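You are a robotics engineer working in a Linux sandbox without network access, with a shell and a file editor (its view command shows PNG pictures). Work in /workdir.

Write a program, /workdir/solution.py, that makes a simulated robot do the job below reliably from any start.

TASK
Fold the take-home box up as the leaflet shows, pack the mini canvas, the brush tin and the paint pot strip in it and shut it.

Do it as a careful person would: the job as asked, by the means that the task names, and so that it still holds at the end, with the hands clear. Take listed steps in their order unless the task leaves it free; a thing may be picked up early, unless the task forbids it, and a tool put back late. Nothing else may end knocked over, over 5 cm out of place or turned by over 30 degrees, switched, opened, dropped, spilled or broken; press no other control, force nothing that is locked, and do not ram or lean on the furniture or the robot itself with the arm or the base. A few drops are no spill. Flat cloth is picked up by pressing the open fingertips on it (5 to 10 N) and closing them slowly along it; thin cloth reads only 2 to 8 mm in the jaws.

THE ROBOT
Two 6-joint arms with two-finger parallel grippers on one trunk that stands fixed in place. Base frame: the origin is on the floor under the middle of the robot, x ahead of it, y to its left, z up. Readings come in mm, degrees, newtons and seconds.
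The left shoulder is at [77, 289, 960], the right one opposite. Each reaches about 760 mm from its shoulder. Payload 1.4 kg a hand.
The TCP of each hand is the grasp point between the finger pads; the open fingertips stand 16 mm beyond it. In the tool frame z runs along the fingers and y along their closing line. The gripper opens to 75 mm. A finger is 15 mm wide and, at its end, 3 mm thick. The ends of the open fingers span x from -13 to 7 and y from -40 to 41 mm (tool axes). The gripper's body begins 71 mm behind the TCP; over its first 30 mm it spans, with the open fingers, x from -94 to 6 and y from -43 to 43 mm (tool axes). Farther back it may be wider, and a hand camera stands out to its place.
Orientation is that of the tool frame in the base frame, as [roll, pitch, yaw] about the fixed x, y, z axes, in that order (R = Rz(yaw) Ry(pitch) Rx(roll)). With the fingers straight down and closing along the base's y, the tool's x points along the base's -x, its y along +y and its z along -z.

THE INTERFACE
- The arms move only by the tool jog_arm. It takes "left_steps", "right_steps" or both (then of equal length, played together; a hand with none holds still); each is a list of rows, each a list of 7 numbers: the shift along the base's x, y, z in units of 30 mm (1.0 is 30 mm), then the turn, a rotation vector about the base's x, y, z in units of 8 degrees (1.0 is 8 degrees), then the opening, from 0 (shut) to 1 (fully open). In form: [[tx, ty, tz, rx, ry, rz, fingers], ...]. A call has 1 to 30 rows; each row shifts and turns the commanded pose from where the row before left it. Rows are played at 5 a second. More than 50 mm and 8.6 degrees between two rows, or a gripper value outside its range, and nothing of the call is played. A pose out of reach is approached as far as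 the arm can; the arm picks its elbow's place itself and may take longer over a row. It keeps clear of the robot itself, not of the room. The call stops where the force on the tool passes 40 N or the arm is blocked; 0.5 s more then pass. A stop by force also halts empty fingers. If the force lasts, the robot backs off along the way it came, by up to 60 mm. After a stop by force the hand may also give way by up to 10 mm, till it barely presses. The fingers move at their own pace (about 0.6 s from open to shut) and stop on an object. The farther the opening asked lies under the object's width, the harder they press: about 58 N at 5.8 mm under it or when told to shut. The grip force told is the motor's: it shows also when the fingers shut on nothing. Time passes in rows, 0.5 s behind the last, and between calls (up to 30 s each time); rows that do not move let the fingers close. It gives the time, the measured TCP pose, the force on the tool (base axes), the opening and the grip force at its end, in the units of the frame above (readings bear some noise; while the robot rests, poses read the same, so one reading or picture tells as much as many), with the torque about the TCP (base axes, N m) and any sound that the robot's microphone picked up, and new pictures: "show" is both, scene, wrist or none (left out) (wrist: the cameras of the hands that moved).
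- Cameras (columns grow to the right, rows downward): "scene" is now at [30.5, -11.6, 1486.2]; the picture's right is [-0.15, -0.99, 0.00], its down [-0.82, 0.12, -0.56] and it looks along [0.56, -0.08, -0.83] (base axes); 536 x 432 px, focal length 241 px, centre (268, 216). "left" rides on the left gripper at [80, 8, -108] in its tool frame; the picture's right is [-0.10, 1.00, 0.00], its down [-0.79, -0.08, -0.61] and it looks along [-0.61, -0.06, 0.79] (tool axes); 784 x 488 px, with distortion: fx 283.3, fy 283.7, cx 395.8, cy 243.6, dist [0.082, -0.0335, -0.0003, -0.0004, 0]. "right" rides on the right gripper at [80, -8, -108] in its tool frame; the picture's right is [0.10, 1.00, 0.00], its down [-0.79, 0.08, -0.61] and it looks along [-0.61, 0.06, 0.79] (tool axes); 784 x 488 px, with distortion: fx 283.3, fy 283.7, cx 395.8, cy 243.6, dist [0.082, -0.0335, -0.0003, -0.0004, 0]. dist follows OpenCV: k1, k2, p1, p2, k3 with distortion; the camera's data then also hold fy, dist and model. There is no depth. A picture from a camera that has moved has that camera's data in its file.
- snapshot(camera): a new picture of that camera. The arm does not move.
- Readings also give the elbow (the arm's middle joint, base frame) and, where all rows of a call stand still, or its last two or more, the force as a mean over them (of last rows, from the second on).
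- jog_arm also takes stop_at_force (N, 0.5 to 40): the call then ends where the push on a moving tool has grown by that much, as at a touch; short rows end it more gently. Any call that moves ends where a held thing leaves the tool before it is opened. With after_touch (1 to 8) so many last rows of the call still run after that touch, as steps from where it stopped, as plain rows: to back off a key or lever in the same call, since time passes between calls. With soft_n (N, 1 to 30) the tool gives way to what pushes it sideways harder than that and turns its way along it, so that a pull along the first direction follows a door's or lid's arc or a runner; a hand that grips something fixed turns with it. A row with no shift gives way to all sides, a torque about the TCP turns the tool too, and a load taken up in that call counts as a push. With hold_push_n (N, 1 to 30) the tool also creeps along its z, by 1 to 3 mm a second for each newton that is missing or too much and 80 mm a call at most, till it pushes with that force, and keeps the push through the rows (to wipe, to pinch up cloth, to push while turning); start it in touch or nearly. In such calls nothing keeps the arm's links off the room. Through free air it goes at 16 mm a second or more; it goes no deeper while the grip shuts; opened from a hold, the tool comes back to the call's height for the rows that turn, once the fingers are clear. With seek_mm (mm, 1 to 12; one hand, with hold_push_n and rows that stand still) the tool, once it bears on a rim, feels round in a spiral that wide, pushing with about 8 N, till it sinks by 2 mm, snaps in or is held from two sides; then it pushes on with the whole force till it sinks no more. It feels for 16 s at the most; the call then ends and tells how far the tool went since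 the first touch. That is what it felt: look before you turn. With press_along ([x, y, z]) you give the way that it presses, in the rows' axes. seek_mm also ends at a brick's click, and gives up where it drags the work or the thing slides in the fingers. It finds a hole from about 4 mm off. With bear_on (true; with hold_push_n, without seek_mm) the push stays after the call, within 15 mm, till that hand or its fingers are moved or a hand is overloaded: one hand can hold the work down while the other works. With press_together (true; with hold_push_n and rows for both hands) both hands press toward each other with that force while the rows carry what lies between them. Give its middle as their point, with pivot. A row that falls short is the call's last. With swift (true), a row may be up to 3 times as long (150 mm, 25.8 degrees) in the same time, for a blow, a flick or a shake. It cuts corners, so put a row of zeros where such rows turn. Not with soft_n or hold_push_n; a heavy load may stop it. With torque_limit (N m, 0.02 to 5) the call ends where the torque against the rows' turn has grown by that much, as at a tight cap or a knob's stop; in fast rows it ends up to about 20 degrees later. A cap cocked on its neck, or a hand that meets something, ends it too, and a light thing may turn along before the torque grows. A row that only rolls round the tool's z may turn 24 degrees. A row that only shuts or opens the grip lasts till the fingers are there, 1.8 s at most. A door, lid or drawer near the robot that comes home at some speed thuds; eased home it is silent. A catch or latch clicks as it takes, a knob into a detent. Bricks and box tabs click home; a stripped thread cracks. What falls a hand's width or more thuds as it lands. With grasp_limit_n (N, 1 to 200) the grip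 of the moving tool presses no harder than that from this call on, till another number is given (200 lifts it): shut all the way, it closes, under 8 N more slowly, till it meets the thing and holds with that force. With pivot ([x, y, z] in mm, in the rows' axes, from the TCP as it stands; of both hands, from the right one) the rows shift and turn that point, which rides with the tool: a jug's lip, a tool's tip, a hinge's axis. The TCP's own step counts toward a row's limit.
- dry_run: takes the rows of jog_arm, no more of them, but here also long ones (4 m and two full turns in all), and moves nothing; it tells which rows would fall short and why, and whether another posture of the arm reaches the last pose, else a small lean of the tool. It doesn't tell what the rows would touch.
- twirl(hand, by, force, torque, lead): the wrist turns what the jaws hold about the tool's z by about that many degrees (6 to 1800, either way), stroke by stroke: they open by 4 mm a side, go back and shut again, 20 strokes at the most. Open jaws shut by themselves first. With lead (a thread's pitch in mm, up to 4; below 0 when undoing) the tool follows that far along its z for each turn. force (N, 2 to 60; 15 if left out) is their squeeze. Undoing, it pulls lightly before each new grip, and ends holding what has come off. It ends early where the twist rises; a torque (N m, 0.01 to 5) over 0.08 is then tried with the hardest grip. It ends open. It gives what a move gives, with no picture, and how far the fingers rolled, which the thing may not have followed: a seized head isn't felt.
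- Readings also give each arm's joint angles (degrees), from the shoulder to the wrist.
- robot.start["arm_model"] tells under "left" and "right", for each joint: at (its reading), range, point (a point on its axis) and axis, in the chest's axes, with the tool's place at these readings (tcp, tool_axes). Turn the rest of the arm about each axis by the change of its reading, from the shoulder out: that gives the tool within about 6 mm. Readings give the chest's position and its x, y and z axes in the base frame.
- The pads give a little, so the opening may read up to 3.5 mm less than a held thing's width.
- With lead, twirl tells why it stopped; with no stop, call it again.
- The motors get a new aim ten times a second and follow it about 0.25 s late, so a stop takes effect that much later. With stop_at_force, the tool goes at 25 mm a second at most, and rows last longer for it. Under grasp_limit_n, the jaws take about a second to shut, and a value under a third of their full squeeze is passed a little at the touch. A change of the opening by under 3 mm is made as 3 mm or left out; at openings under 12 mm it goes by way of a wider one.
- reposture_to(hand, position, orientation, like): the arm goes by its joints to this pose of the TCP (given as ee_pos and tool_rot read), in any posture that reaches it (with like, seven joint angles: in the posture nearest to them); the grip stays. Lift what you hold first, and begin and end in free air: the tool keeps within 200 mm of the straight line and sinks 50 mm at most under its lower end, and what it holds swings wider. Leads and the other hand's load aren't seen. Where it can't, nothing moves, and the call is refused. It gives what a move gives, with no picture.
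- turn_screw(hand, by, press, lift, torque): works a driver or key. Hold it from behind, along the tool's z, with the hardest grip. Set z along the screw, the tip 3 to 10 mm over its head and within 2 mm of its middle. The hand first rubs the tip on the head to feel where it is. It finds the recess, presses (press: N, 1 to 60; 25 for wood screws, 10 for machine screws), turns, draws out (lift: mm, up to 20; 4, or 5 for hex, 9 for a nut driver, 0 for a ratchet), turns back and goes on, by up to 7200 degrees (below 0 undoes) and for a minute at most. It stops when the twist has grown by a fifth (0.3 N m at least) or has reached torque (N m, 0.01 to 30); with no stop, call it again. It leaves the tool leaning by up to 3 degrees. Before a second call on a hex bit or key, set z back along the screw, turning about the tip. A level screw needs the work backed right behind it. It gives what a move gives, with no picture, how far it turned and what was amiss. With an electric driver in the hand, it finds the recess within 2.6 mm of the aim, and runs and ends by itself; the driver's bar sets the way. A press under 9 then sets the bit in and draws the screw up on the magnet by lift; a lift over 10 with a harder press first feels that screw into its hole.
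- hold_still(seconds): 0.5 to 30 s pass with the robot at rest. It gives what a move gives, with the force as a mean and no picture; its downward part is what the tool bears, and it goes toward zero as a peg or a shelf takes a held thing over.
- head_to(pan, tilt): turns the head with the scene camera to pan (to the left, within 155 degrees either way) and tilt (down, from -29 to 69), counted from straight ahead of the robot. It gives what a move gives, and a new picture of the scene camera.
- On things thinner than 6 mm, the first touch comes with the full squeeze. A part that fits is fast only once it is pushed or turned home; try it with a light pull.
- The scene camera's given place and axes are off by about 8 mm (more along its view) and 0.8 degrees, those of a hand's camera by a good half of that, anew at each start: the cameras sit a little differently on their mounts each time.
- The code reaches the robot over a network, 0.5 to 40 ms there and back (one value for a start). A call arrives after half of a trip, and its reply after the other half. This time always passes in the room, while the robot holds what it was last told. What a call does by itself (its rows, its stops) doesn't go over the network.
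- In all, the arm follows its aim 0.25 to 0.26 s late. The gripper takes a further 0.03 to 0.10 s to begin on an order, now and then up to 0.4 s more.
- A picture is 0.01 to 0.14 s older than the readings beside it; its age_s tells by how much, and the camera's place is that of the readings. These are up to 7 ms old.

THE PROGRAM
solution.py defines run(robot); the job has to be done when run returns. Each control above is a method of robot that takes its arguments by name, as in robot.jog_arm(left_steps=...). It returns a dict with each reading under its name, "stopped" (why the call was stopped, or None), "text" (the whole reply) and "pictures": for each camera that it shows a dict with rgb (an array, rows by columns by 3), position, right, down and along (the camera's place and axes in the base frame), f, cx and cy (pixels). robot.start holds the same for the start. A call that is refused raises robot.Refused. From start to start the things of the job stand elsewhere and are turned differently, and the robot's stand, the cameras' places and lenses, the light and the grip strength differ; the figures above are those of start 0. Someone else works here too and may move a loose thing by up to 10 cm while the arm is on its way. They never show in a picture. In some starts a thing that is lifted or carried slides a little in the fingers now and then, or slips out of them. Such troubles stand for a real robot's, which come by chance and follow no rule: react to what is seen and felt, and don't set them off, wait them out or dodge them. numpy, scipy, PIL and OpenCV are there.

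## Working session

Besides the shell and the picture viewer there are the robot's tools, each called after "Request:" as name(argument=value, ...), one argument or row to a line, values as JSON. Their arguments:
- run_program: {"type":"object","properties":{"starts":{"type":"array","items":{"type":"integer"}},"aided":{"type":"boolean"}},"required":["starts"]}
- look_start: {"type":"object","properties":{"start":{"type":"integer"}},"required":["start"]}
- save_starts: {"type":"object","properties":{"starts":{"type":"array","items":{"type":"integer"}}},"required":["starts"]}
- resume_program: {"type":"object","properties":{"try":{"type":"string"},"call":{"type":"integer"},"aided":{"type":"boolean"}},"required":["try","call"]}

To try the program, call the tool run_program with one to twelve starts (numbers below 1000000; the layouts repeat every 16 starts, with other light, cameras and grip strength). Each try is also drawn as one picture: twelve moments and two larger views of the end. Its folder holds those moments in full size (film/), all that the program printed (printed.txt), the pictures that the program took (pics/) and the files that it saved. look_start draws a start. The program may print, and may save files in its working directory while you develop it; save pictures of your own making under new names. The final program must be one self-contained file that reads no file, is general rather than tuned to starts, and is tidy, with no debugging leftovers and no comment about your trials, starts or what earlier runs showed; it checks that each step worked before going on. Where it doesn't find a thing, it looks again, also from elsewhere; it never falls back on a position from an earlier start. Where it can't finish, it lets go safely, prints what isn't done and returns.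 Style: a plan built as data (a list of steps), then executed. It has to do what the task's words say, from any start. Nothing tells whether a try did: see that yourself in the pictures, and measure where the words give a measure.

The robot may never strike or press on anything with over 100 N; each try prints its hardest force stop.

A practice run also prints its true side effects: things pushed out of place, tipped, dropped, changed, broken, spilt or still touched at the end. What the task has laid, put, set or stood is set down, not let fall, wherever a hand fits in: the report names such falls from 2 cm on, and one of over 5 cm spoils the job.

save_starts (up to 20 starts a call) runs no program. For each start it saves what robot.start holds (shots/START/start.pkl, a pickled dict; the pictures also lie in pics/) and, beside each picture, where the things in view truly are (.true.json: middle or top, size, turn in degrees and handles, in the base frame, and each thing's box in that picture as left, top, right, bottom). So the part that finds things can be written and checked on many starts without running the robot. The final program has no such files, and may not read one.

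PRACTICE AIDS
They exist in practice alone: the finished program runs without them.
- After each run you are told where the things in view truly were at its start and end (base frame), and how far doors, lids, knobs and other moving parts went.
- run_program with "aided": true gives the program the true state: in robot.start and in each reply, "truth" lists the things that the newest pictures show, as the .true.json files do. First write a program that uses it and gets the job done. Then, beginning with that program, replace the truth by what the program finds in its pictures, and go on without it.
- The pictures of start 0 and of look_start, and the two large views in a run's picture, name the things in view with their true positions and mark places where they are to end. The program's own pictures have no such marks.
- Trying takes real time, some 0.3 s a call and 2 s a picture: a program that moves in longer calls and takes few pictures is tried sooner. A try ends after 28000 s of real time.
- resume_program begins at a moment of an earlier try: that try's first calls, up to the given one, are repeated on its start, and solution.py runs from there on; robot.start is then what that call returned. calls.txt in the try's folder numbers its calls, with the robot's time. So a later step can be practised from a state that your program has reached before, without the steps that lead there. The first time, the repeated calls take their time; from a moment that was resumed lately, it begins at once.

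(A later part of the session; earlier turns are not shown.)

```bash
cd /workdir/src; cat job3.py plan0.py plan.py
```

```text
class Job(Folder):
    """Packs the tub and shuts its lid."""

    def present(self):
        self.free_hands()
        self.park('left')
        x, least = self.station(385, 370)
        self.place(x, PACK_Y, least)
        self.park('right')
        self.find_items(self.view('scene'), ITEMS)

    def packed(self, name, spare=9):
        """Whether a thing lies in the tub; with nothing to spare, also clear of where the wings and the flap will come."""
        corners = (np.c_[outline(name, self.items[name]) - self.box.t[:2], np.zeros(4)] @ self.box.R)[:, :2]
        return np.abs(corners[:, 0]).max() < 75.5 + spare and -72 - spare < corners[:, 1].min() and corners[:, 1].max() < 88 + spare

    def pack(self, name):
        """Lays a thing in its slot; if neither hand can do it in one go, the left one brings it nearer first."""
        self.free_hands()
        for _ in range(5):
            x, y, _ = self.box.t + self.box.R @ [SLOTS[name], 14, 0]
            if self.packed(name, 0):
                return
            if not any(self.carry(h, name, [(x, y, self.box.place[2] + turn) for turn in (90, 270)]) for h in ('right', 'left')):
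                if self.in_tub(self.items[name]):
                    return
                stage = np.array([max(self.near + 70, 330), self.box.place[1] + 175])
                self.shift(name, stage, stage[1] - 55, self.rig.arm['right'].kin.point[0][:2])

    def raise_lid(self):
        """Grips the flap and lifts the lid by it, which creases the back wall."""
        h, start = 'right', self.box.angle['back']

        def at(slant, back, opening=0, pull=0.0, short=0.0):
            Q, t = self.box.frames(back=back)['flap']
            tip = Q @ [0, 342 + short, CARD / 2] + t
            return self.pose(tip, rot(X, -0.08 * back) @ Q @ tool([-sin(slant), -cos(slant), 0], X), opening, [(tip, pull * Q[:, 1])])

        self.secure(1)
        aim, slant = self.easiest(h, lambda c: [at(c[1], a) for a in np.linspace(start, c[0], 5)], list(product((88, 80, 72), (25, 35, 15, 45))))
        self.approach(h, at(slant, start, short=32), 30, clear=66, gap=0)
        self.rig.move({h: [at(slant, start, 30)]}, speed=8, settle=1)
        self.rig.move({h: [at(slant, start, g) for g in CLOSING if g < 30]}, grasp_limit_n=200)
        self.tell('grip', h)
        if self.holds(h, CARD) and self.rig.move({h: [at(slant, a, 0, min(2, a / 10)) for a in np.linspace(start, aim, 14)]}, speed=12, settle=1):
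            self.tell('up', h, peek=True)
            self.rig.wait(3)
            self.rig.move({h: [at(slant, a) for a in np.linspace(aim, 38, 8)]}, speed=15)
            self.box.angle['back'] = 36
        self.let_go(h, 30, back=30)
        self.park(h)
        self.let_go('left')
        self.look('left', back=(0, 60), lid=(-8, 15), flap=(0, 90))

    def lid_pose(self, back, lid, push=0.0, brace=0.0, away=0.0, low=0.0):
        """One finger against the lid's outer face, or low by its hinge; the other comes to lie behind the back wall as the lid shuts."""
        total = back + lid
        Q, t = frames({'back': back, 'lid': lid})['lid']
        if total < 90 and not low:
            front = Q @ [0, 316, -2.5 - away] + t - 45 * Z
        else:
            front = Q @ [0, 158 + (1 - low) * np.interp(total, [90, 115, 140, 158, 180], [112, 106, 56, 52, 58]), -2.5 - away] + t
        tilt = np.interp(total, [90, 140, 158, 180], [22, 38, 32.6, 12])
        rear = front + 75 * np.array([0, cos(tilt), -sin(tilt)])
        R = rot(X, -tilt) @ rot(Y, np.interp(total, [60, 130], [25, 0])) @ tool(-Z, X)
        return self.pose((front + rear) / 2, R, 75, [(front, push * Q[:, 2]), (rear, -brace * Y)])

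    def behind_lid(self, low=0.0):
        """The pose from which the right hand sets out to push the lid, clear behind all of it."""
        p, R = self.lid_pose(self.box.angle['back'], self.box.angle['lid'], low=low)[:2]
        rearmost = max(self.box.point('flap', [0, y, 0])[1] for y in (316, 361))
        front_finger = (p + R @ TIP - self.box.t) @ self.box.R @ Y - 37.5 * cos(22)
        return p + self.box.R @ Y * (max(rearmost - front_finger, 0) + 18 + 10 * low), R

    def fork(self, y, z, gap, inward=0.0, press=0.0):
        """The left fingers, leaning low and one over the other, with the upper tip at y and z."""
        upper, down = np.array([10, y, z]), -gap * np.array([0, cos(58), sin(58)])
        return self.pose(upper + down / 2, tool(lean(58, (0, 1)), X), gap, [(upper + down / 2, inward * Y), (upper, -press * Z)])

    def blade(self, askew, y, z, inward=0.0, press=0.0):
        """The shut left fingers, leaning so that the back of the inner one stands upright."""
        tip = np.array([10, y, z])
        return self.pose(tip, rot(Y, askew) @ tool(lean(24, (0, 1)), X), 0, [(tip + 10 * Z, inward * Y - press * Z)])

    def swing_lid(self):
        """The left fingers hold the tub by its front wall while the right hand pushes the back wall upright and the lid over."""
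        self.approach('left', self.fork(-105, 64, 20), 20, clear=80, gap=0)
        self.rig.move({'left': [self.fork(-84, 64, 20)]}, speed=6, settle=1)
        self.rig.move({'left': [self.fork(-84, 55, 20), self.fork(-84, 55, 20, 0, 11), self.fork(-83, 55, 20, 3.5, 11)]}, speed=5)
        self.tell('fork', 'left', peek=True)
        back, lid = self.box.angle['back'], self.box.angle['lid']
        low = float(lid > 20)
        self.approach('right', self.behind_lid(low), 75, clear=self.box_height() + 10, gap=0)
        rising = [self.lid_pose(b, l, 3 * s, low=low) for s, b, l in np.linspace((0, back, lid), (1, 90, max(lid, 15)), 7)]
        tipping = [self.lid_pose(90, l, 3, low=low * (1 - s)) for s, l in np.linspace((0, max(lid, 15)), (1, max(lid, 40)), 5)[1:]]
        self.rig.move({'right': [pose for pose in rising + tipping for _ in range(2)]}, speed=10)
        self.tell('over', 'right', peek=True)
        for lid in (a for a in (50, 59, 67) if a > min(lid, 60)):
            lag = self.rig.follow('right', [self.lid_pose(90, lid, 3)], 5, within=3, tries=3)
            self.tell(f'L{lid} x={self.rig.arm["right"].extra @ self.box.R}', 'right', peek=True)
            if np.linalg.norm(lag) > 16:
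                raise Trouble('the lid does not come over')
        self.box.angle.update(back=89, lid=65, bearN=90, bearF=90)

    def ease_lid(self):
        """Lets the lid spring open against the retreating right hand, with the left fingers in front of the tub as a stop."""
        if 'left' in self.busy and self.rig.arm['left'].opening < 10:
            self.rig.move({'left': [self.fork(-122, 66, 20), self.fork(-88, 61, 20), self.fork(-83, 55, 20, 3.5, 9)]}, speed=10)
        if 'right' in self.busy:
            self.box.angle.update(back=48, lid=33)
            way = [self.lid_pose(*angles) for angles in np.linspace((90, 55), (52, 36), 6)]
            self.rig.move({'right': way + [self.behind_lid()]}, speed=12)
            self.park('right')

    def sweep_flap(self, at):
        """The left fingers draw the flap's edge down and in over the front wall; tells whether they then stand inside that."""
        h, arm = 'left', self.rig.arm['left']
        self.rig.move({h: [at(-130, 82), at(-116, 82)]}, speed=12, settle=1)
        self.tell('ready', h, peek=True)
        self.rig.follow(h, [at(-100, 81, 1), at(-92, 74, 2), at(-84, 67, 3), at(-73, 63, 4)], 7, speed=6, within=4, tries=3)
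        self.tell(f'swept x={arm.extra @ self.box.R}', h, peek=True)
        self.rig.follow(h, [at(-74, 54, 4, 1), at(-75, 47, 4, 2.5)], 7, speed=5, within=4, tries=2)
        self.tell(f'down x={arm.extra @ self.box.R}', h, peek=True)
        _, y, z = (arm.tip() - self.box.t) @ self.box.R
        return y > -86 and z < 53 or y > -74 and z < 57

    def lower_lid(self, at):
        """The right hand brings the lid down, so that the flap slides down the left fingers; tells whether it came."""
        for lid, push, most in ((73, 6, 11), (78, 8, 15), (82, 9.5, 19)):
            self.rig.move({'left': [at(-75, 47, 2.5)] * 4, 'right': [self.lid_pose(90, lid, push, -0.2 * push)] * 4}, speed=6)
            self.tell(f'L{lid}', 'right', peek=True)
            if self.rig.arm['right'].true()[0][2] > self.here('right')[0][2] + most:
                self.rig.move({'right': [self.lid_pose(90, 58, 3)] * 3}, speed=6)
                return False
        return True

    def tuck_flap(self):
        """Leads the flap in behind the front wall, with the left fingers as a shoehorn."""
        h = 'left'
        at = partial(self.blade, self.easiest(h, lambda k: [self.blade(k, -130, 82), self.blade(k, -70, 46)], (0, 8, 16, 24)))
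        self.rig.move({h: [self.fork(-84, 55, 20), self.fork(-88, 61, 20), self.fork(-122, 66, 20)]}, speed=10)
        for lid in (67, 61, 69, 57, None):
            if self.sweep_flap(at) and self.lower_lid(at):
                break
            self.rig.move({h: [at(-80, 62), at(-92, 64), at(-125, 66)]}, speed=8)
            if lid is None:
                raise Trouble('the flap does not go in')
            self.rig.follow('right', [self.lid_pose(90, lid, 3)], 5, within=3, tries=3)
        self.tell('left', h)
        self.rig.move({h: [at(-77, 47)] * 3 + [at(-84, 66), at(-110, 85)], 'right': [self.lid_pose(90, 83, 6, -1)]}, speed=6)
        self.tell('out', h, peek=True)
        self.box.angle.update(lid=85, flap=90, bearN=90, bearF=90)

    def press_lid(self):
        """The open left fingers press the lid home, and give its creases time to settle."""
        h = 'left'

        def at(askew, y, z, press=0):
            return self.pose([0, y, z], rot(Y, askew) @ tool(lean(43, (0, 1)), -Y), 40, [(np.array([0, -80, 56]), -press * Z)])

        at = partial(at, self.easiest(h, lambda k: [at(k, -62, 95), at(k, -62, 56)], (0, 8, 16)))
        self.approach(h, at(-62, 95), 40, clear=95, gap=0, check=False)
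        self.rig.move({h: [at(-62, 56, 2)] + [at(-62, 56, 8)] * 4}, speed=6)
        self.tell('pressed', h, peek=True)
        height = self.rig.arm[h].tip()[2] - TABLE
        if 'right' in self.busy:
            self.rig.move({'right': [self.lid_pose(90, 88), self.lid_pose(90, 88, away=70)]}, speed=10)
            self.park('right')
        self.rig.wait(4)
        self.rig.move({h: [at(-62, 58), at(-66, 90), self.fork(-130, 90, 30)]}, speed=12)
        self.busy.discard(h)
        if height < 40:
            raise Trouble('the lid is not under the fingers')
        self.box.angle.update(back=89, lid=90, flap=88)
        self.rig.wait(5)

    def shut_lid(self):
        """Brings the lid down with its wings inside the side walls and its flap behind the front wall, and presses it home."""
        self.free_hands()
        self.loose = dict(back=(25, 91), lid=(0, 92), flap=(20, 95))
        if self.lid_angle() < 160:
            try:
                self.swing_lid()
                self.ck('l')  # DEV
                self.tuck_flap()
            except Trouble:
                self.ease_lid()
                raise
        self.press_lid()
        self.look('left', back=(30, 91), lid=(0, 98))

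    def lid_angle(self):
        return self.box.angle['back'] + self.box.angle['lid']

    def bent(self, **least):
        return all(self.box.angle[name] > angle for name, angle in least.items())
Step = namedtuple('Step', 'what action args done tries', defaults=((), None, 3))

def perform(job, step):
    """Tries a step until its check passes."""
    trouble = 'it did not come out right'
    for _ in range(step.tries):
        if step.done and step.done(job):
            return
        try:
            step.action(job, *step.args)
            if not step.done:
                return
        except Trouble as reason:
            trouble = reason
            job.tell(f'TROUBLE {reason}')
            with suppress(Trouble):
                job.start_over()
    if not (step.done and step.done(job)):
        raise Trouble(trouble)

def bending(what, action, name, rest, least, tries):
    return Step(what, action, (name, rest), lambda job: job.bent(**{name: least}), tries)

PLAN = [
    Step('find the blank and the things to pack', Job.survey),
    Step('find the hands', Job.find_hands),
    Step('make room', Job.make_room, done=lambda job: not job.in_the_way(), tries=10),
    Step('lay the blank straight', Job.lay_straight),
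    Step('calibrate the left hand', Job.calibrate, ('left',)),
    Step('calibrate the right hand', Job.calibrate, ('right',)),
    bending('fold the far side up', Job.crease, 'sideF', 75, 68, 9),
    bending('fold the near side up', Job.crease, 'sideN', 75, 68, 9),
    bending('turn the near back ear in', Job.tuck, 'bearN', 95, 78, 6),
    bending('turn the far back ear in', Job.tuck, 'bearF', 95, 78, 6),
    bending('turn the far front ear in', Job.tuck, 'fearF', 84, 68, 6),
    bending('turn the near front ear in', Job.tuck, 'fearN', 82, 68, 6),
    Step('crease the wall top', Job.bend_top, done=lambda job: job.bent(top=27), tries=4),
    Step('fold the front wall up and roll it over the ears till the tabs click', Job.close_front, done=Job.fast, tries=5),
    bending('fold the flap in', Job.crease, 'flap', 70, 63, 9),
    bending('fold the far wing up', Job.crease, 'wingF', 80, 64, 9),
    bending('fold the far wing in', Job.fold_over, 'wingF', 95, 87, 5),
    bending('fold the near wing up', Job.crease, 'wingN', 80, 64, 9),
    bending('fold the near wing in', Job.fold_over, 'wingN', 95, 87, 5),
    bending('keep the near back ear in', Job.tuck, 'bearN', 96, 88, 4),
    bending('keep the far back ear in', Job.tuck, 'bearF', 96, 88, 4),
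    Step('bring the tub within reach of both hands', Job.present),
    *(Step(f'pack the {name}', Job.pack, (name,), lambda job, name=name: job.packed(name), 5) for name in SLOTS),
    Step('fold the back wall up', Job.raise_lid, done=lambda job: job.bent(back=18)),
    Step('shut the lid', Job.shut_lid, done=lambda job: job.lid_angle() > 174, tries=4),
]
```

```bash
cd /workdir/runs; tail -n 60 093_start91/log.txt | cut -c1-230
```

```text
750 carry left (0, -22, 8, 180) to [ 420. -161.  455.] at 495,158,134 
755 grip l -146,-295,15 e=-4,3,4/1,1,-0 F=-2,1,-0 g=49.2/22 
761 down l -45,14,14 e=-5,2,1/1,2,-0 F=1,-0,7 g=49.4/22 
767 look [357,420|88,81%] 378,-151,185 bearN=92 
768 sight mini canvas [   3.    10.  -355.2] 
768 left it at 423,-151,460 
CKPT 24 768 == pack the paint pot strip t=1349
772 look [453,323|86,83%] 379,-154,185  
774 sight paint pot strip None 
   ! 776  right hand out of reach, approached as far as the arm can: r
781 look [477,330|90,79%] 379,-153,185  
783 sight paint pot strip [5. 1. 0.] 
783 carry right (30, 0, 8, 180) to [ 329. -170.  275.] at 317,192,103 
788 grip r 27,-353,10 e=-4,-3,3/-0,1,0 F=-0,0,1 g=0.0/15 
793 sight paint pot strip [12. 19. 33.] 
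793 left it at 329,211,136 
797 look [455,318|89,79%] 379,-154,185  
799 sight paint pot strip [14.  7.  0.] 
799 carry right (0, 0, 8, 180) to [ 329. -172.  275.] at 343,218,136 
   ! 800  right hand out of reach, approached as far as the arm can: r
   ! 801  right hand out of reach, approached as far as the arm can: r
802 grip r -3,-383,12 e=-6,-8,5/-3,-0,0 F=-0,-0,3 g=0.0/42 
   ! 804  right hand out of reach, approached as far as the arm can: r
807 sight paint pot strip [ 8. 24.  2.] 
807 left it at 351,242,138 
813 look [345,428|86,80%] 378,-151,185  
815 sight paint pot strip [ -9. -10.   1.] 
815 carry left (0, -22, -8, 180) to [ 329. -173.  455.] at 342,232,139 
819 grip l 2,-385,8 e=0,-1,-1/-0,0,0 F=-1,-1,4 g=23.0/27 
824 down l 54,14,9 e=3,-2,-3/-1,-0,0 F=1,-1,6 g=23.0/26 
830 look [359,427|88,80%] 378,-151,185  
831 sight paint pot strip [  -3.    8. -363.] 
831 left it at 326,-165,452 
CKPT 25 831 == fold the back wall up t=1465
833 aim [227|93%] l -0.0,-0.1,0.1,1.3,3.3,-0.2 
836 steady l 84,-61,39 e=-2,-1,-1/-0,0,0 F=0,-0,10 g=2.4/22 
838 aim [215|86%] r 0.3,0.3,-0.3,-1.7,0.3,-3.3 
844 grip r 3,325,25 e=3,0,2/0,-1,1 F=-0,1,2 g=2.2/54 
847 up r 0,77,238 e=1,1,3/0,-0,0 F=0,-0,3 g=1.9/54 
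858 look [281,410,246|80,79,79%] 379,-151,185 back=30 flap=97 
CKPT 26 858 == shut the lid t=1523
860 aim [306|79%] l 0.1,-0.1,-0.3,2.2,1.5,-0.3 
867 fork l 11,-86,45 e=1,3,-2/0,0,0 F=1,-5,13 g=21.4/5 
869 aim [143|79%] r 0.1,0.1,-0.1,0.4,-0.3,-1.8 
875 over r 2,63,106 e=2,-4,2/-2,-0,0 F=3,-0,2 g=74.6/0 
877 L50 x=[-0.5  0.7 -0. ] r 1,70,79 e=1,-0,0/-0,-0,0 F=3,-1,2 g=74.9/0 
878 L59 x=[-0.5  0.5 -0.3] r 1,67,72 e=1,1,1/0,0,-0 F=-1,2,1 g=74.9/1 
879 L67 x=[-0.6  0.6 -0.3] r 0,63,63 e=0,-1,0/0,0,0 F=0,1,4 g=74.9/1 
CKPT l 879 881 ready l 11,-116,81 e=1,0,-1/-0,0,-0 F=2,-3,0 g=0.0/38 
887 swept x=[-0.3 -2.   0.6] l 11,-73,61 e=1,0,-2/0,0,-0 F=-1,0,1 g=0.0/38 
889 down x=[-0.3 -2.6  1.3] l 10,-74,45 e=-0,1,-2/0,-0,-0 F=1,-0,4 g=0.0/38 
890 L73 r 0,68,61 e=0,6,1/2,0,0 F=-3,1,5 g=74.9/0 
891 L78 r 0,68,64 e=1,7,6/1,1,-0 F=-3,4,9 g=74.9/1 
892 L82 r 0,68,55 e=1,9,0/3,1,0 F=-1,0,4 g=74.9/1 
892 left l 9,-73,44 e=-1,2,-3/0,0,-0 F=-1,-1,2 g=0.0/39 
893 out l 8,-111,84 e=-2,-1,-1/0,0,-0 F=-2,2,-0 g=0.0/39 
898 pressed l -8,-52,67 e=-8,9,10/3,2,0 F=1,0,12 g=40.1/0 
908 look [247,382,265|73,87,84%] 380,-157,186 back=93 lid=86 flap=88 bearN=89 
END [] t=1624
real 05:07:46 - 05:54:01
```

```bash
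cd /workdir/runs; grep -n "fold the front wall" 093_start84/log.txt | head; tail -n 70 093_start84/log.txt | cut -c1-210
```

```text
96:CKPT 13 295 == fold the front wall up and roll it over  t=512
156:FAILED fold the front wall up and roll it over the ears till the tabs click: Trouble(Trouble('the left hand cannot reach [373. -79. 812.] [47. 74. 25. [] t=784
259 under l 18,-184,14 e=-0,-1,-0/-0,-0,0 F=-1,-2,2 g=0.0/36 
267 unexplained inner 0 
267 look [398,334,71|89,89,36%] 393,-152,182 front=4 inner=11 
269 aim [204|94%] r -2.2,0.1,-0.9,5.0,2.9,-9.8 
274 sunk [5.] 
275 hold r 26,-123,3 e=4,0,-0/1,-1,0 F=3,0,23 g=0.0/39 
286 up l 14,-148,47 e=-4,0,4/1,0,0 F=-1,-2,0 g=0.0/36 
295 look [409,335,173|92,89,87%] 397,-157,184 front=0 top=37 inner=1 
CKPT 13 295 == fold the front wall up and roll it over  t=512
297 aim [265|90%] r -0.4,-0.3,-0.1,-1.4,-0.4,-1.1 
300 hold r 20,18,2 e=2,-2,-2/0,-0,0 F=-1,1,26 g=0.0/35 
320 up l 18,-97,47 e=-0,0,1/0,1,0 F=-0,-2,-2 g=0.0/36 
321 open l 19,-76,63 e=1,2,1/0,0,-0 F=-0,-3,-2 g=60.2/2 
322 curl 60 l 19,-70,60 e=1,4,2/1,-0,-0 F=-1,-2,0 g=57.0/0 
323 curl 75 l 19,-69,56 e=1,3,3/1,-0,-0 F=2,-4,5 g=54.4/0 
324 curl 88 l 19,-69,56 e=1,2,8/1,-1,-0 F=3,-5,8 g=50.6/1 
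332 side 1 (42, 25) r 88,44,31 e=2,2,-2/0,-0,0 F=1,-1,3 g=2.2/32 
334 nudged l 19,-70,50 e=1,1,3/-0,0,-0 F=2,-4,6 g=50.6/1 
339 side -1 (42, 25) r -88,41,31 e=-1,-1,-2/0,2,0 F=-2,1,3 g=2.2/32 
CKPT u 339 340 curl 100 l 19,-69,33 e=1,2,-10/-0,0,0 F=3,-5,5 g=47.4/0 
341 curl 108 l 20,-70,19 e=3,2,-21/-1,1,0 F=2,-3,4 g=45.4/1 
341 TROUBLE the left hand cannot reach [375. -80. 766.] [47. 85. 12. 82. 89. 51.] 
352 look [443,331,205|91,87,78%] 401,-178,184 front=56 inner=37 
354 aim [246|90%] r -0.0,0.4,-0.1,1.0,-2.0,-0.5 
364 look [483,345|92,88%] 388,-146,185  
366 aim [384|90%] r -0.4,-0.0,-0.3,-0.0,-0.2,-0.3 
369 hold r 21,20,2 e=3,0,-2/-0,-0,-0 F=-0,0,27 g=0.0/36 
371 aim [260|86%] l 0.1,0.3,-0.2,1.6,0.5,-0.3 
389 up l 17,-97,46 e=-1,-0,-0/0,-0,0 F=-1,-3,-2 g=0.0/40 
390 open l 20,-80,59 e=2,-2,-2/-0,-0,-0 F=0,-3,-2 g=60.2/1 
391 curl 60 l 20,-73,57 e=2,1,-1/0,-1,-0 F=-1,-3,-1 g=57.0/0 
392 curl 75 l 20,-71,51 e=2,1,-1/1,-1,-0 F=3,-4,6 g=54.1/0 
393 curl 88 l 20,-72,52 e=2,-1,4/1,-2,-0 F=2,-6,10 g=50.2/1 
399 side 1 (42, 25) r 88,45,31 e=2,3,-2/0,0,0 F=1,-1,2 g=2.2/32 
401 nudged l 20,-73,44 e=2,-2,-4/-0,-1,-0 F=2,-3,7 g=50.6/1 
407 side -1 (42, 25) r -86,42,29 e=1,0,-4/0,1,-0 F=-4,1,4 g=2.2/32 
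CKPT u 407 408 curl 100 l 20,-71,23 e=2,0,-21/-1,-0,0 F=3,-4,4 g=47.4/0 
   ! 409  left hand out of reach, approached as far as the arm can: ro
409 low l 22,-77,12 e=0,0,0/0,0,0 F=2,-4,4 g=33.6/1 
   ! 410  right hand out of reach, approached as far as the arm can: r
   ! 411  right hand out of reach, approached as far as the arm can: r
   ! 412  right hand out of reach, approached as far as the arm can: r
   ! 413  right hand out of reach, approached as far as the arm can: r
   ! 414  right hand out of reach, approached as far as the arm can: r
415 alone l 22,-76,11 e=0,1,-2/-0,-0,-0 F=3,-3,3 g=36.8/1 
419 shut l 17,-80,13 e=-1,5,-1/4,0,0 F=-2,4,0 g=8.3/51 
419 TROUBLE the left hand cannot reach [364. -60. 758.] [46. 95. -6. 94. 89. 51.] 
427 unexplained front 56 
427 unexplained inner 18 
427 look [359,254|86,70%] 389,-153,184 front=81 inner=7 sideN=88 fearN=96 sideF=90 fearF=95 bearF=82 
430 aim [200|79%] l 0.4,0.3,0.2,-6.8,-0.6,2.6 
435 astride l 21,-86,3 e=2,-2,-12/-1,-1,-0 F=0,-3,8 g=35.8/0 
439 shut l 18,-84,3 e=-0,3,-11/0,0,-0 F=-3,4,1 g=8.6/52 
439 TROUBLE the left hand cannot reach [368. -67. 758.] [46. 85. 15. 82. 89. 50.] 
446 look [368,315|91,81%] 393,-163,183 front=85 inner=138 fearN=87 
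449 aim [270|89%] l -0.1,0.3,0.2,-6.0,0.5,6.8 
449 TROUBLE the left hand cannot reach [373. -79. 812.] [47. 74. 27. 80. 89. 49.] 
455 look [407,357|93,83%] 393,-163,183 fearF=89 
458 aim [321|85%] l 0.1,-0.1,0.2,-4.7,-1.7,4.6 
458 TROUBLE the left hand cannot reach [373. -79. 812.] [47. 74. 25. 81. 89. 49.] 
464 look [376,296|94,81%] 393,-161,183  
Traceback (most recent call last):
  File "solution.py", line 2264, in dev
    perform(job, step)
    ~~~~~~~^^^^^^^^^^^
  File "solution.py", line 2103, in perform
    raise Trouble(trouble)
<run_path>.Trouble: the left hand cannot reach [373. -79. 812.] [47. 74. 25. 81. 89. 49.]
FAILED fold the front wall up and roll it over the ears till the tabs click: Trouble(Trouble('the left hand cannot reach [373. -79. 812.] [47. 74. 25. [] t=784
real 05:07:44 - 05:28:57
```

```bash
cd /workdir/runs; tail -n 62 093_start87/log.txt | cut -c1-210; echo; cat 093_start94/log.txt | cut -c1-200 | tail -40
```

```text
581 tipped True w-5.1 r -100,214,13 e=4,-1,1/-0,0,0 F=-4,1,11 g=38.4/17 
582 top w-5.7 r -90,213,23 e=7,-2,1/-0,0,0 F=2,-2,15 g=37.8/14 
585 caught 29 r -102,213,3 e=0,-2,0/-0,1,-0 F=-1,0,7 g=38.7/9 
   ! 586 stopped in row 18 (right hand): the held thing left the tool; the comm
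587 tilted r -88,213,22 e=-0,0,0/0,-0,-0 F=0,-1,3 g=35.1/4 
588 reached 96 r -88,213,23 e=-0,0,0/-0,0,0 F=1,-0,2 g=35.1/4 
590 caught 51 r -93,213,2 e=3,-1,-1/-1,0,-0 F=-2,-1,10 g=24.0/3 
591 tilted r -84,212,13 e=4,-3,-2/0,-1,0 F=-4,-2,12 g=24.3/4 
593 reached 115 r -83,212,13 e=3,-2,1/0,0,1 F=-3,-1,12 g=23.1/19 
595 caught 63 r -94,214,2 e=-1,-1,-1/-0,1,0 F=-2,0,10 g=24.0/0 
596 tilted r -83,212,10 e=5,-3,-5/0,-1,1 F=-5,-2,12 g=17.1/24 
598 reached 124 r -82,212,10 e=2,-3,1/1,0,1 F=-3,-2,14 g=17.1/20 
600 caught 68 r -95,213,2 e=-3,-2,-1/-0,2,0 F=-4,-2,11 g=24.6/0 
601 tilted r -81,212,9 e=7,-3,-6/0,-2,1 F=-5,-2,12 g=13.8/9 
603 reached 130 r -80,211,8 e=3,-3,1/0,-0,1 F=-2,0,14 g=12.6/20 
611 look [432,303,173|88,77,87%] 387,-137,184 bearF=99 wingF=70 
CKPT 16 611 == fold the far wing in t=1072
611 stroke wingF from 70: 39 0 1 score 10 
613 aim [163|90%] r 0.3,0.4,-0.2,1.0,-1.7,-0.7 
619 over 87 r -53,237,17 e=5,-3,-3/-1,-1,1 F=-4,0,10 g=60.3/0 
620 over 128 r -43,236,14 e=4,-4,-3/-1,-0,1 F=2,-2,20 g=38.4/0 
621 over 168 r -40,236,4 e=0,-4,-3/-1,-1,0 F=1,-2,20 g=17.1/0 
630 look [449,361,172|92,82,88%] 373,-128,181 wingF=20 
630 stroke wingF from 20: 39 0 1 score 10 
632 aim [131|85%] r 0.4,0.4,-0.2,0.3,-1.0,-1.2 
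636 over 52 r -77,238,6 e=-1,-2,-3/-1,1,0 F=-5,0,12 g=37.5/0 
637 over 110 r -68,237,9 e=-0,-3,-3/-1,0,1 F=-3,-2,12 g=25.5/0 
638 over 168 r -65,235,2 e=-4,-5,-3/-1,0,1 F=-0,0,16 g=6.9/0 
647 look [408,359,156|87,87,88%] 371,-129,183  
647 stroke wingF from 18: 39 0 1 score 10 
649 aim [155|86%] r 0.5,0.2,0.0,1.3,-1.0,-0.7 
653 over 50 r -77,239,6 e=-1,-1,-2/-1,1,0 F=-4,-1,13 g=37.2/0 
654 over 109 r -67,238,8 e=1,-2,-4/-1,0,1 F=-1,-1,14 g=21.6/0 
655 over 168 r -66,236,2 e=-4,-4,-3/-1,0,1 F=-1,1,16 g=5.4/0 
664 look [414,313,156|88,82,87%] 371,-132,184 bearF=96 wingF=17 
664 stroke wingF from 17: 39 0 1 score 10 
666 aim [159|87%] r 0.4,0.4,-0.1,1.1,-0.7,-0.9 
671 over 49 r -83,236,9 e=-6,-3,0/-1,1,1 F=-5,1,11 g=38.7/11 
672 over 109 r -77,236,21 e=-8,-4,9/-0,2,1 F=4,-5,23 g=29.1/35 
   ! 673 stopped in row 5 (right hand): the force on the tool passed its limit 
674 over 168 r -82,237,30 e=-0,-0,0/0,-0,0 F=1,-1,2 g=21.0/3 
683 look [450,377,141|94,88,87%] 350,-137,186  
685 aim [234|92%] r -0.2,-0.3,0.0,-1.0,0.4,-0.2 
691 lag [5. 5.] 
692 lag [4. 4.] 
693 lag [4. 3.] 
700 look [423,290|85,73%] 390,-140,185 wingF=20 
700 stroke wingF from 20: 39 0 1 score 9 
702 aim [165|87%] r 0.5,0.1,-0.1,0.5,-0.5,-0.8 
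707 over 52 r -77,240,7 e=-1,0,-1/-0,1,0 F=-5,1,12 g=37.8/0 
708 over 110 r -65,238,8 e=2,-2,-4/-0,-0,0 F=0,-1,15 g=22.2/0 
709 over 168 r -63,236,3 e=-2,-3,-2/-0,-2,0 F=1,-0,15 g=7.5/0 
718 look [410,344,150|89,84,86%] 389,-142,188 wingF=16 
Traceback (most recent call last):
  File "solution.py", line 2264, in dev
    perform(job, step)
    ~~~~~~~^^^^^^^^^^^
  File "solution.py", line 2103, in perform
    raise Trouble(trouble)
<run_path>.Trouble: it did not come out right
FAILED fold the far wing in: Trouble('it did not come out right') [] t=1284
real 05:08:20 - 05:45:45

98 left it at 477,138,-1 
101 sight paint pot strip [-7.  1.  0.] 
101 carry left (0, -8, 0, 0) to [454. 130.   8.] at 450,-24,8 
   ! 106 stopped in row 5 (left hand): the held thing left the tool; the comman
107 grip l 135,-263,13 e=1,0,-1/0,-0,-0 F=0,0,-0 g=0.0/13 
112 sight paint pot strip [ 0.  9. 18.] 
112 left it at 450,-15,26 
115 sight mini canvas None 
124 TROUBLE the mini canvas is not to be seen 
128 look [242,203|93,100%] 528,-311,167  
131 sight mini canvas None 
140 TROUBLE the mini canvas is not to be seen 
144 look [246,202|95,100%] 528,-311,167  
147 sight mini canvas None 
156 TROUBLE the mini canvas is not to be seen 
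160 look [247,200|94,99%] 528,-311,167  
163 sight mini canvas None 
172 TROUBLE the mini canvas is not to be seen 
176 look [249,201|95,100%] 528,-311,167  
179 sight mini canvas None 
188 TROUBLE the mini canvas is not to be seen 
192 look [247,200|94,99%] 528,-311,167  
195 sight mini canvas None 
204 TROUBLE the mini canvas is not to be seen 
208 look [248,203|94,100%] 529,-311,167  
211 sight mini canvas None 
220 TROUBLE the mini canvas is not to be seen 
224 look [247,203|95,100%] 528,-311,167  
227 sight mini canvas None 
236 TROUBLE the mini canvas is not to be seen 
240 look [244,201|94,100%] 528,-311,167  
Traceback (most recent call last):
  File "solution.py", line 2264, in dev
    perform(job, step)
    ~~~~~~~^^^^^^^^^^^
  File "solution.py", line 2103, in perform
    raise Trouble(trouble)
<run_path>.Trouble: the mini canvas is not to be seen
FAILED make room: Trouble(Trouble('the mini canvas is not to be seen')) [] t=356
real 05:07:18 - 05:14:52
```

```bash
cd /workdir/runs; head -n 62 093_start94/log.txt | cut -c1-200; ls 093_start94/pics | head -60 | tr '\n' ' '; ls 093_start91/pics | tail -30 | tr '\n' ' '; cat /tmp/mont.py; ls 093_start91
```

```text
== find the blank and the things to pack t=0
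2 table 204.0 744.0 98.0 [228|97%] 528,-312,167  
== find the hands t=2
4 mount None was [  79.6    8.6 -106.7] 
5 aim [187|99%] l 2.1,-0.4,0.8,-11.4,1.4,23.6 
6 mount [  76.7   -9.2 -104.4] was [  79.9   -6.3 -109.4] 
7 aim [213|99%] r 1.7,0.1,0.6,0.6,-10.9,2.2 
== make room t=6
10 sight mini canvas [ 2. -5. -1.] 
10 carry left (0, 0, 0, 180) to [474. 130. 180.] at 506,77,89 
14 grip l 110,-374,5 e=-0,-0,-1/0,0,0 F=-1,1,4 g=49.0/21 
19 down l 154,-418,5 e=1,-0,-0/-0,-0,0 F=1,-1,5 g=49.0/21 
24 sight mini canvas [   2.    7. -179.] 
24 left it at 476,137,181 
34 sunk [4.] 
36 lag [11. -5.] 
37 lag [14. -6.] 
38 lag [13. -5.] 
44 dragged left 16 at 533,60,49 
53 sunk [4.] 
55 lag [11. -0.] 
56 lag [13. -0.] 
57 lag [12.  1.] 
63 dragged right 16 at 457,-25,8 
65 sight mini canvas [  -1.    3. -180.] 
65 carry left (0, 0, 0, 180) to [474. 130. 181.] at 475,140,181 
69 grip l 157,-428,6 e=2,0,1/0,-0,-0 F=-1,-0,4 g=49.0/21 
75 down l 155,-418,6 e=2,0,1/-0,-0,0 F=-0,-1,6 g=49.0/21 
80 sight mini canvas [   0.    7. -180.] 
80 left it at 474,137,181 
83 sight brush tin [-9. -4.  0.] 
83 carry left (0, -8, 0, 0) to [474. 130.  -1.] at 524,56,49 
87 grip l 92,-359,-2 e=4,-1,-8/-0,-1,0 F=6,-1,-1 g=35.4/21 
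93 down l 155,-418,15 e=2,-0,8/-0,-0,-0 F=1,-1,9 g=35.4/21 
98 sight brush tin [3. 8. 0.] 
98 left it at 477,138,-1 
101 sight paint pot strip [-7.  1.  0.] 
101 carry left (0, -8, 0, 0) to [454. 130.   8.] at 450,-24,8 
   ! 106 stopped in row 5 (left hand): the held thing left the tool; the comman
107 grip l 135,-263,13 e=1,0,-1/0,-0,-0 F=0,0,-0 g=0.0/13 
112 sight paint pot strip [ 0.  9. 18.] 
112 left it at 450,-15,26 
115 sight mini canvas None 
124 TROUBLE the mini canvas is not to be seen 
128 look [242,203|93,100%] 528,-311,167  
131 sight mini canvas None 
140 TROUBLE the mini canvas is not to be seen 
144 look [246,202|95,100%] 528,-311,167  
147 sight mini canvas None 
156 TROUBLE the mini canvas is not to be seen 
160 look [247,200|94,99%] 528,-311,167  
163 sight mini canvas None 
172 TROUBLE the mini canvas is not to be seen 
176 look [249,201|95,100%] 528,-311,167  
179 sight mini canvas None 
188 TROUBLE the mini canvas is not to be seen 
192 look [247,200|94,99%] 528,-311,167  
195 sight mini canvas None 
204 TROUBLE the mini canvas is not to be seen 
208 look [248,203|94,100%] 529,-311,167  
211 sight mini canvas None 
220 TROUBLE the mini canvas is not to be seen 
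000_left.json 000_left.png 000_right.json 000_right.png 000_scene.json 000_scene.png 002_scene.json 002_scene.png 004_left.json 004_left.png 005_left.json 005_left.png 006_right.json 006_right.png 007_right.json 007_right.png 011_left.json 011_left.png 029_left.json 029_left.png 037_left.json 037_left.png 054_scene.json 054_scene.png 059_right.json 059_right.png 078_scene.json 078_scene.png 080_left.json 080_left.png 099_left.json 099_left.png 102_left.json 102_left.png 120_left.json 120_left.png 124_left.json 124_left.png 137_left.json 137_left.png 140_left.json 140_left.png 143_scene.json 143_scene.png 145_left.json 145_left.png 147_left.json 147_left.png 149_left.json 149_left.png 153_right.json 153_right.png 154_scene.json 154_scene.png 157_left.json 157_left.png 160_scene.json 160_scene.png 162_left.json 162_left.png 862_scene.json 862_scene.png 864_left.json 864_left.png 878_left.json 878_left.png 879_scene.json 879_scene.png 880_left.json 880_left.png 882_left.json 882_left.png 887_right.json 887_right.png 903_left.json 903_left.png 906_left.json 906_left.png 907_scene.json 907_scene.png 909_left.json 909_left.png 918_right.json 918_right.png 954_left.json 954_left.png 957_left.json 957_left.png 958_scene.json 958_scene.png import sys,cv2,numpy as np
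d=sys.argv[1]; cols=int(sys.argv[2]); names=sys.argv[3:]
ims=[]
for n in names:
    im=cv2.imread(f'{d}/pics/{n}.png')
    if 'scene' in n:
        im=cv2.resize(im[170:370,190:430],None,fx=2.2,fy=2.2,interpolation=cv2.INTER_CUBIC)
    im=cv2.resize(im,(640,400))
    cv2.putText(im,n,(5,20),0,0.6,(0,255,255),2); ims.append(im)
while len(ims)%cols: ims.append(0*ims[0])
cv2.imwrite('/tmp/m.png',np.vstack([np.hstack(ims[i:i+cols]) for i in range(0,len(ims),cols)]))
calls.txt
ck_10.pkl
ck_11.pkl
ck_12.pkl
ck_13.pkl
ck_14.pkl
ck_15.pkl
ck_16.pkl
ck_17.pkl
ck_18.pkl
ck_19.pkl
ck_20.pkl
ck_21.pkl
ck_22.pkl
ck_23.pkl
ck_24.pkl
ck_25.pkl
ck_26.pkl
ck_3.pkl
ck_4.pkl
ck_5.pkl
ck_6.pkl
ck_7.pkl
ck_8.pkl
ck_9.pkl
ck_l.pkl
ck_u.pkl
film
film.png
log.pkl
log.txt
looks.pkl
pics
printed.txt
solution.py
```

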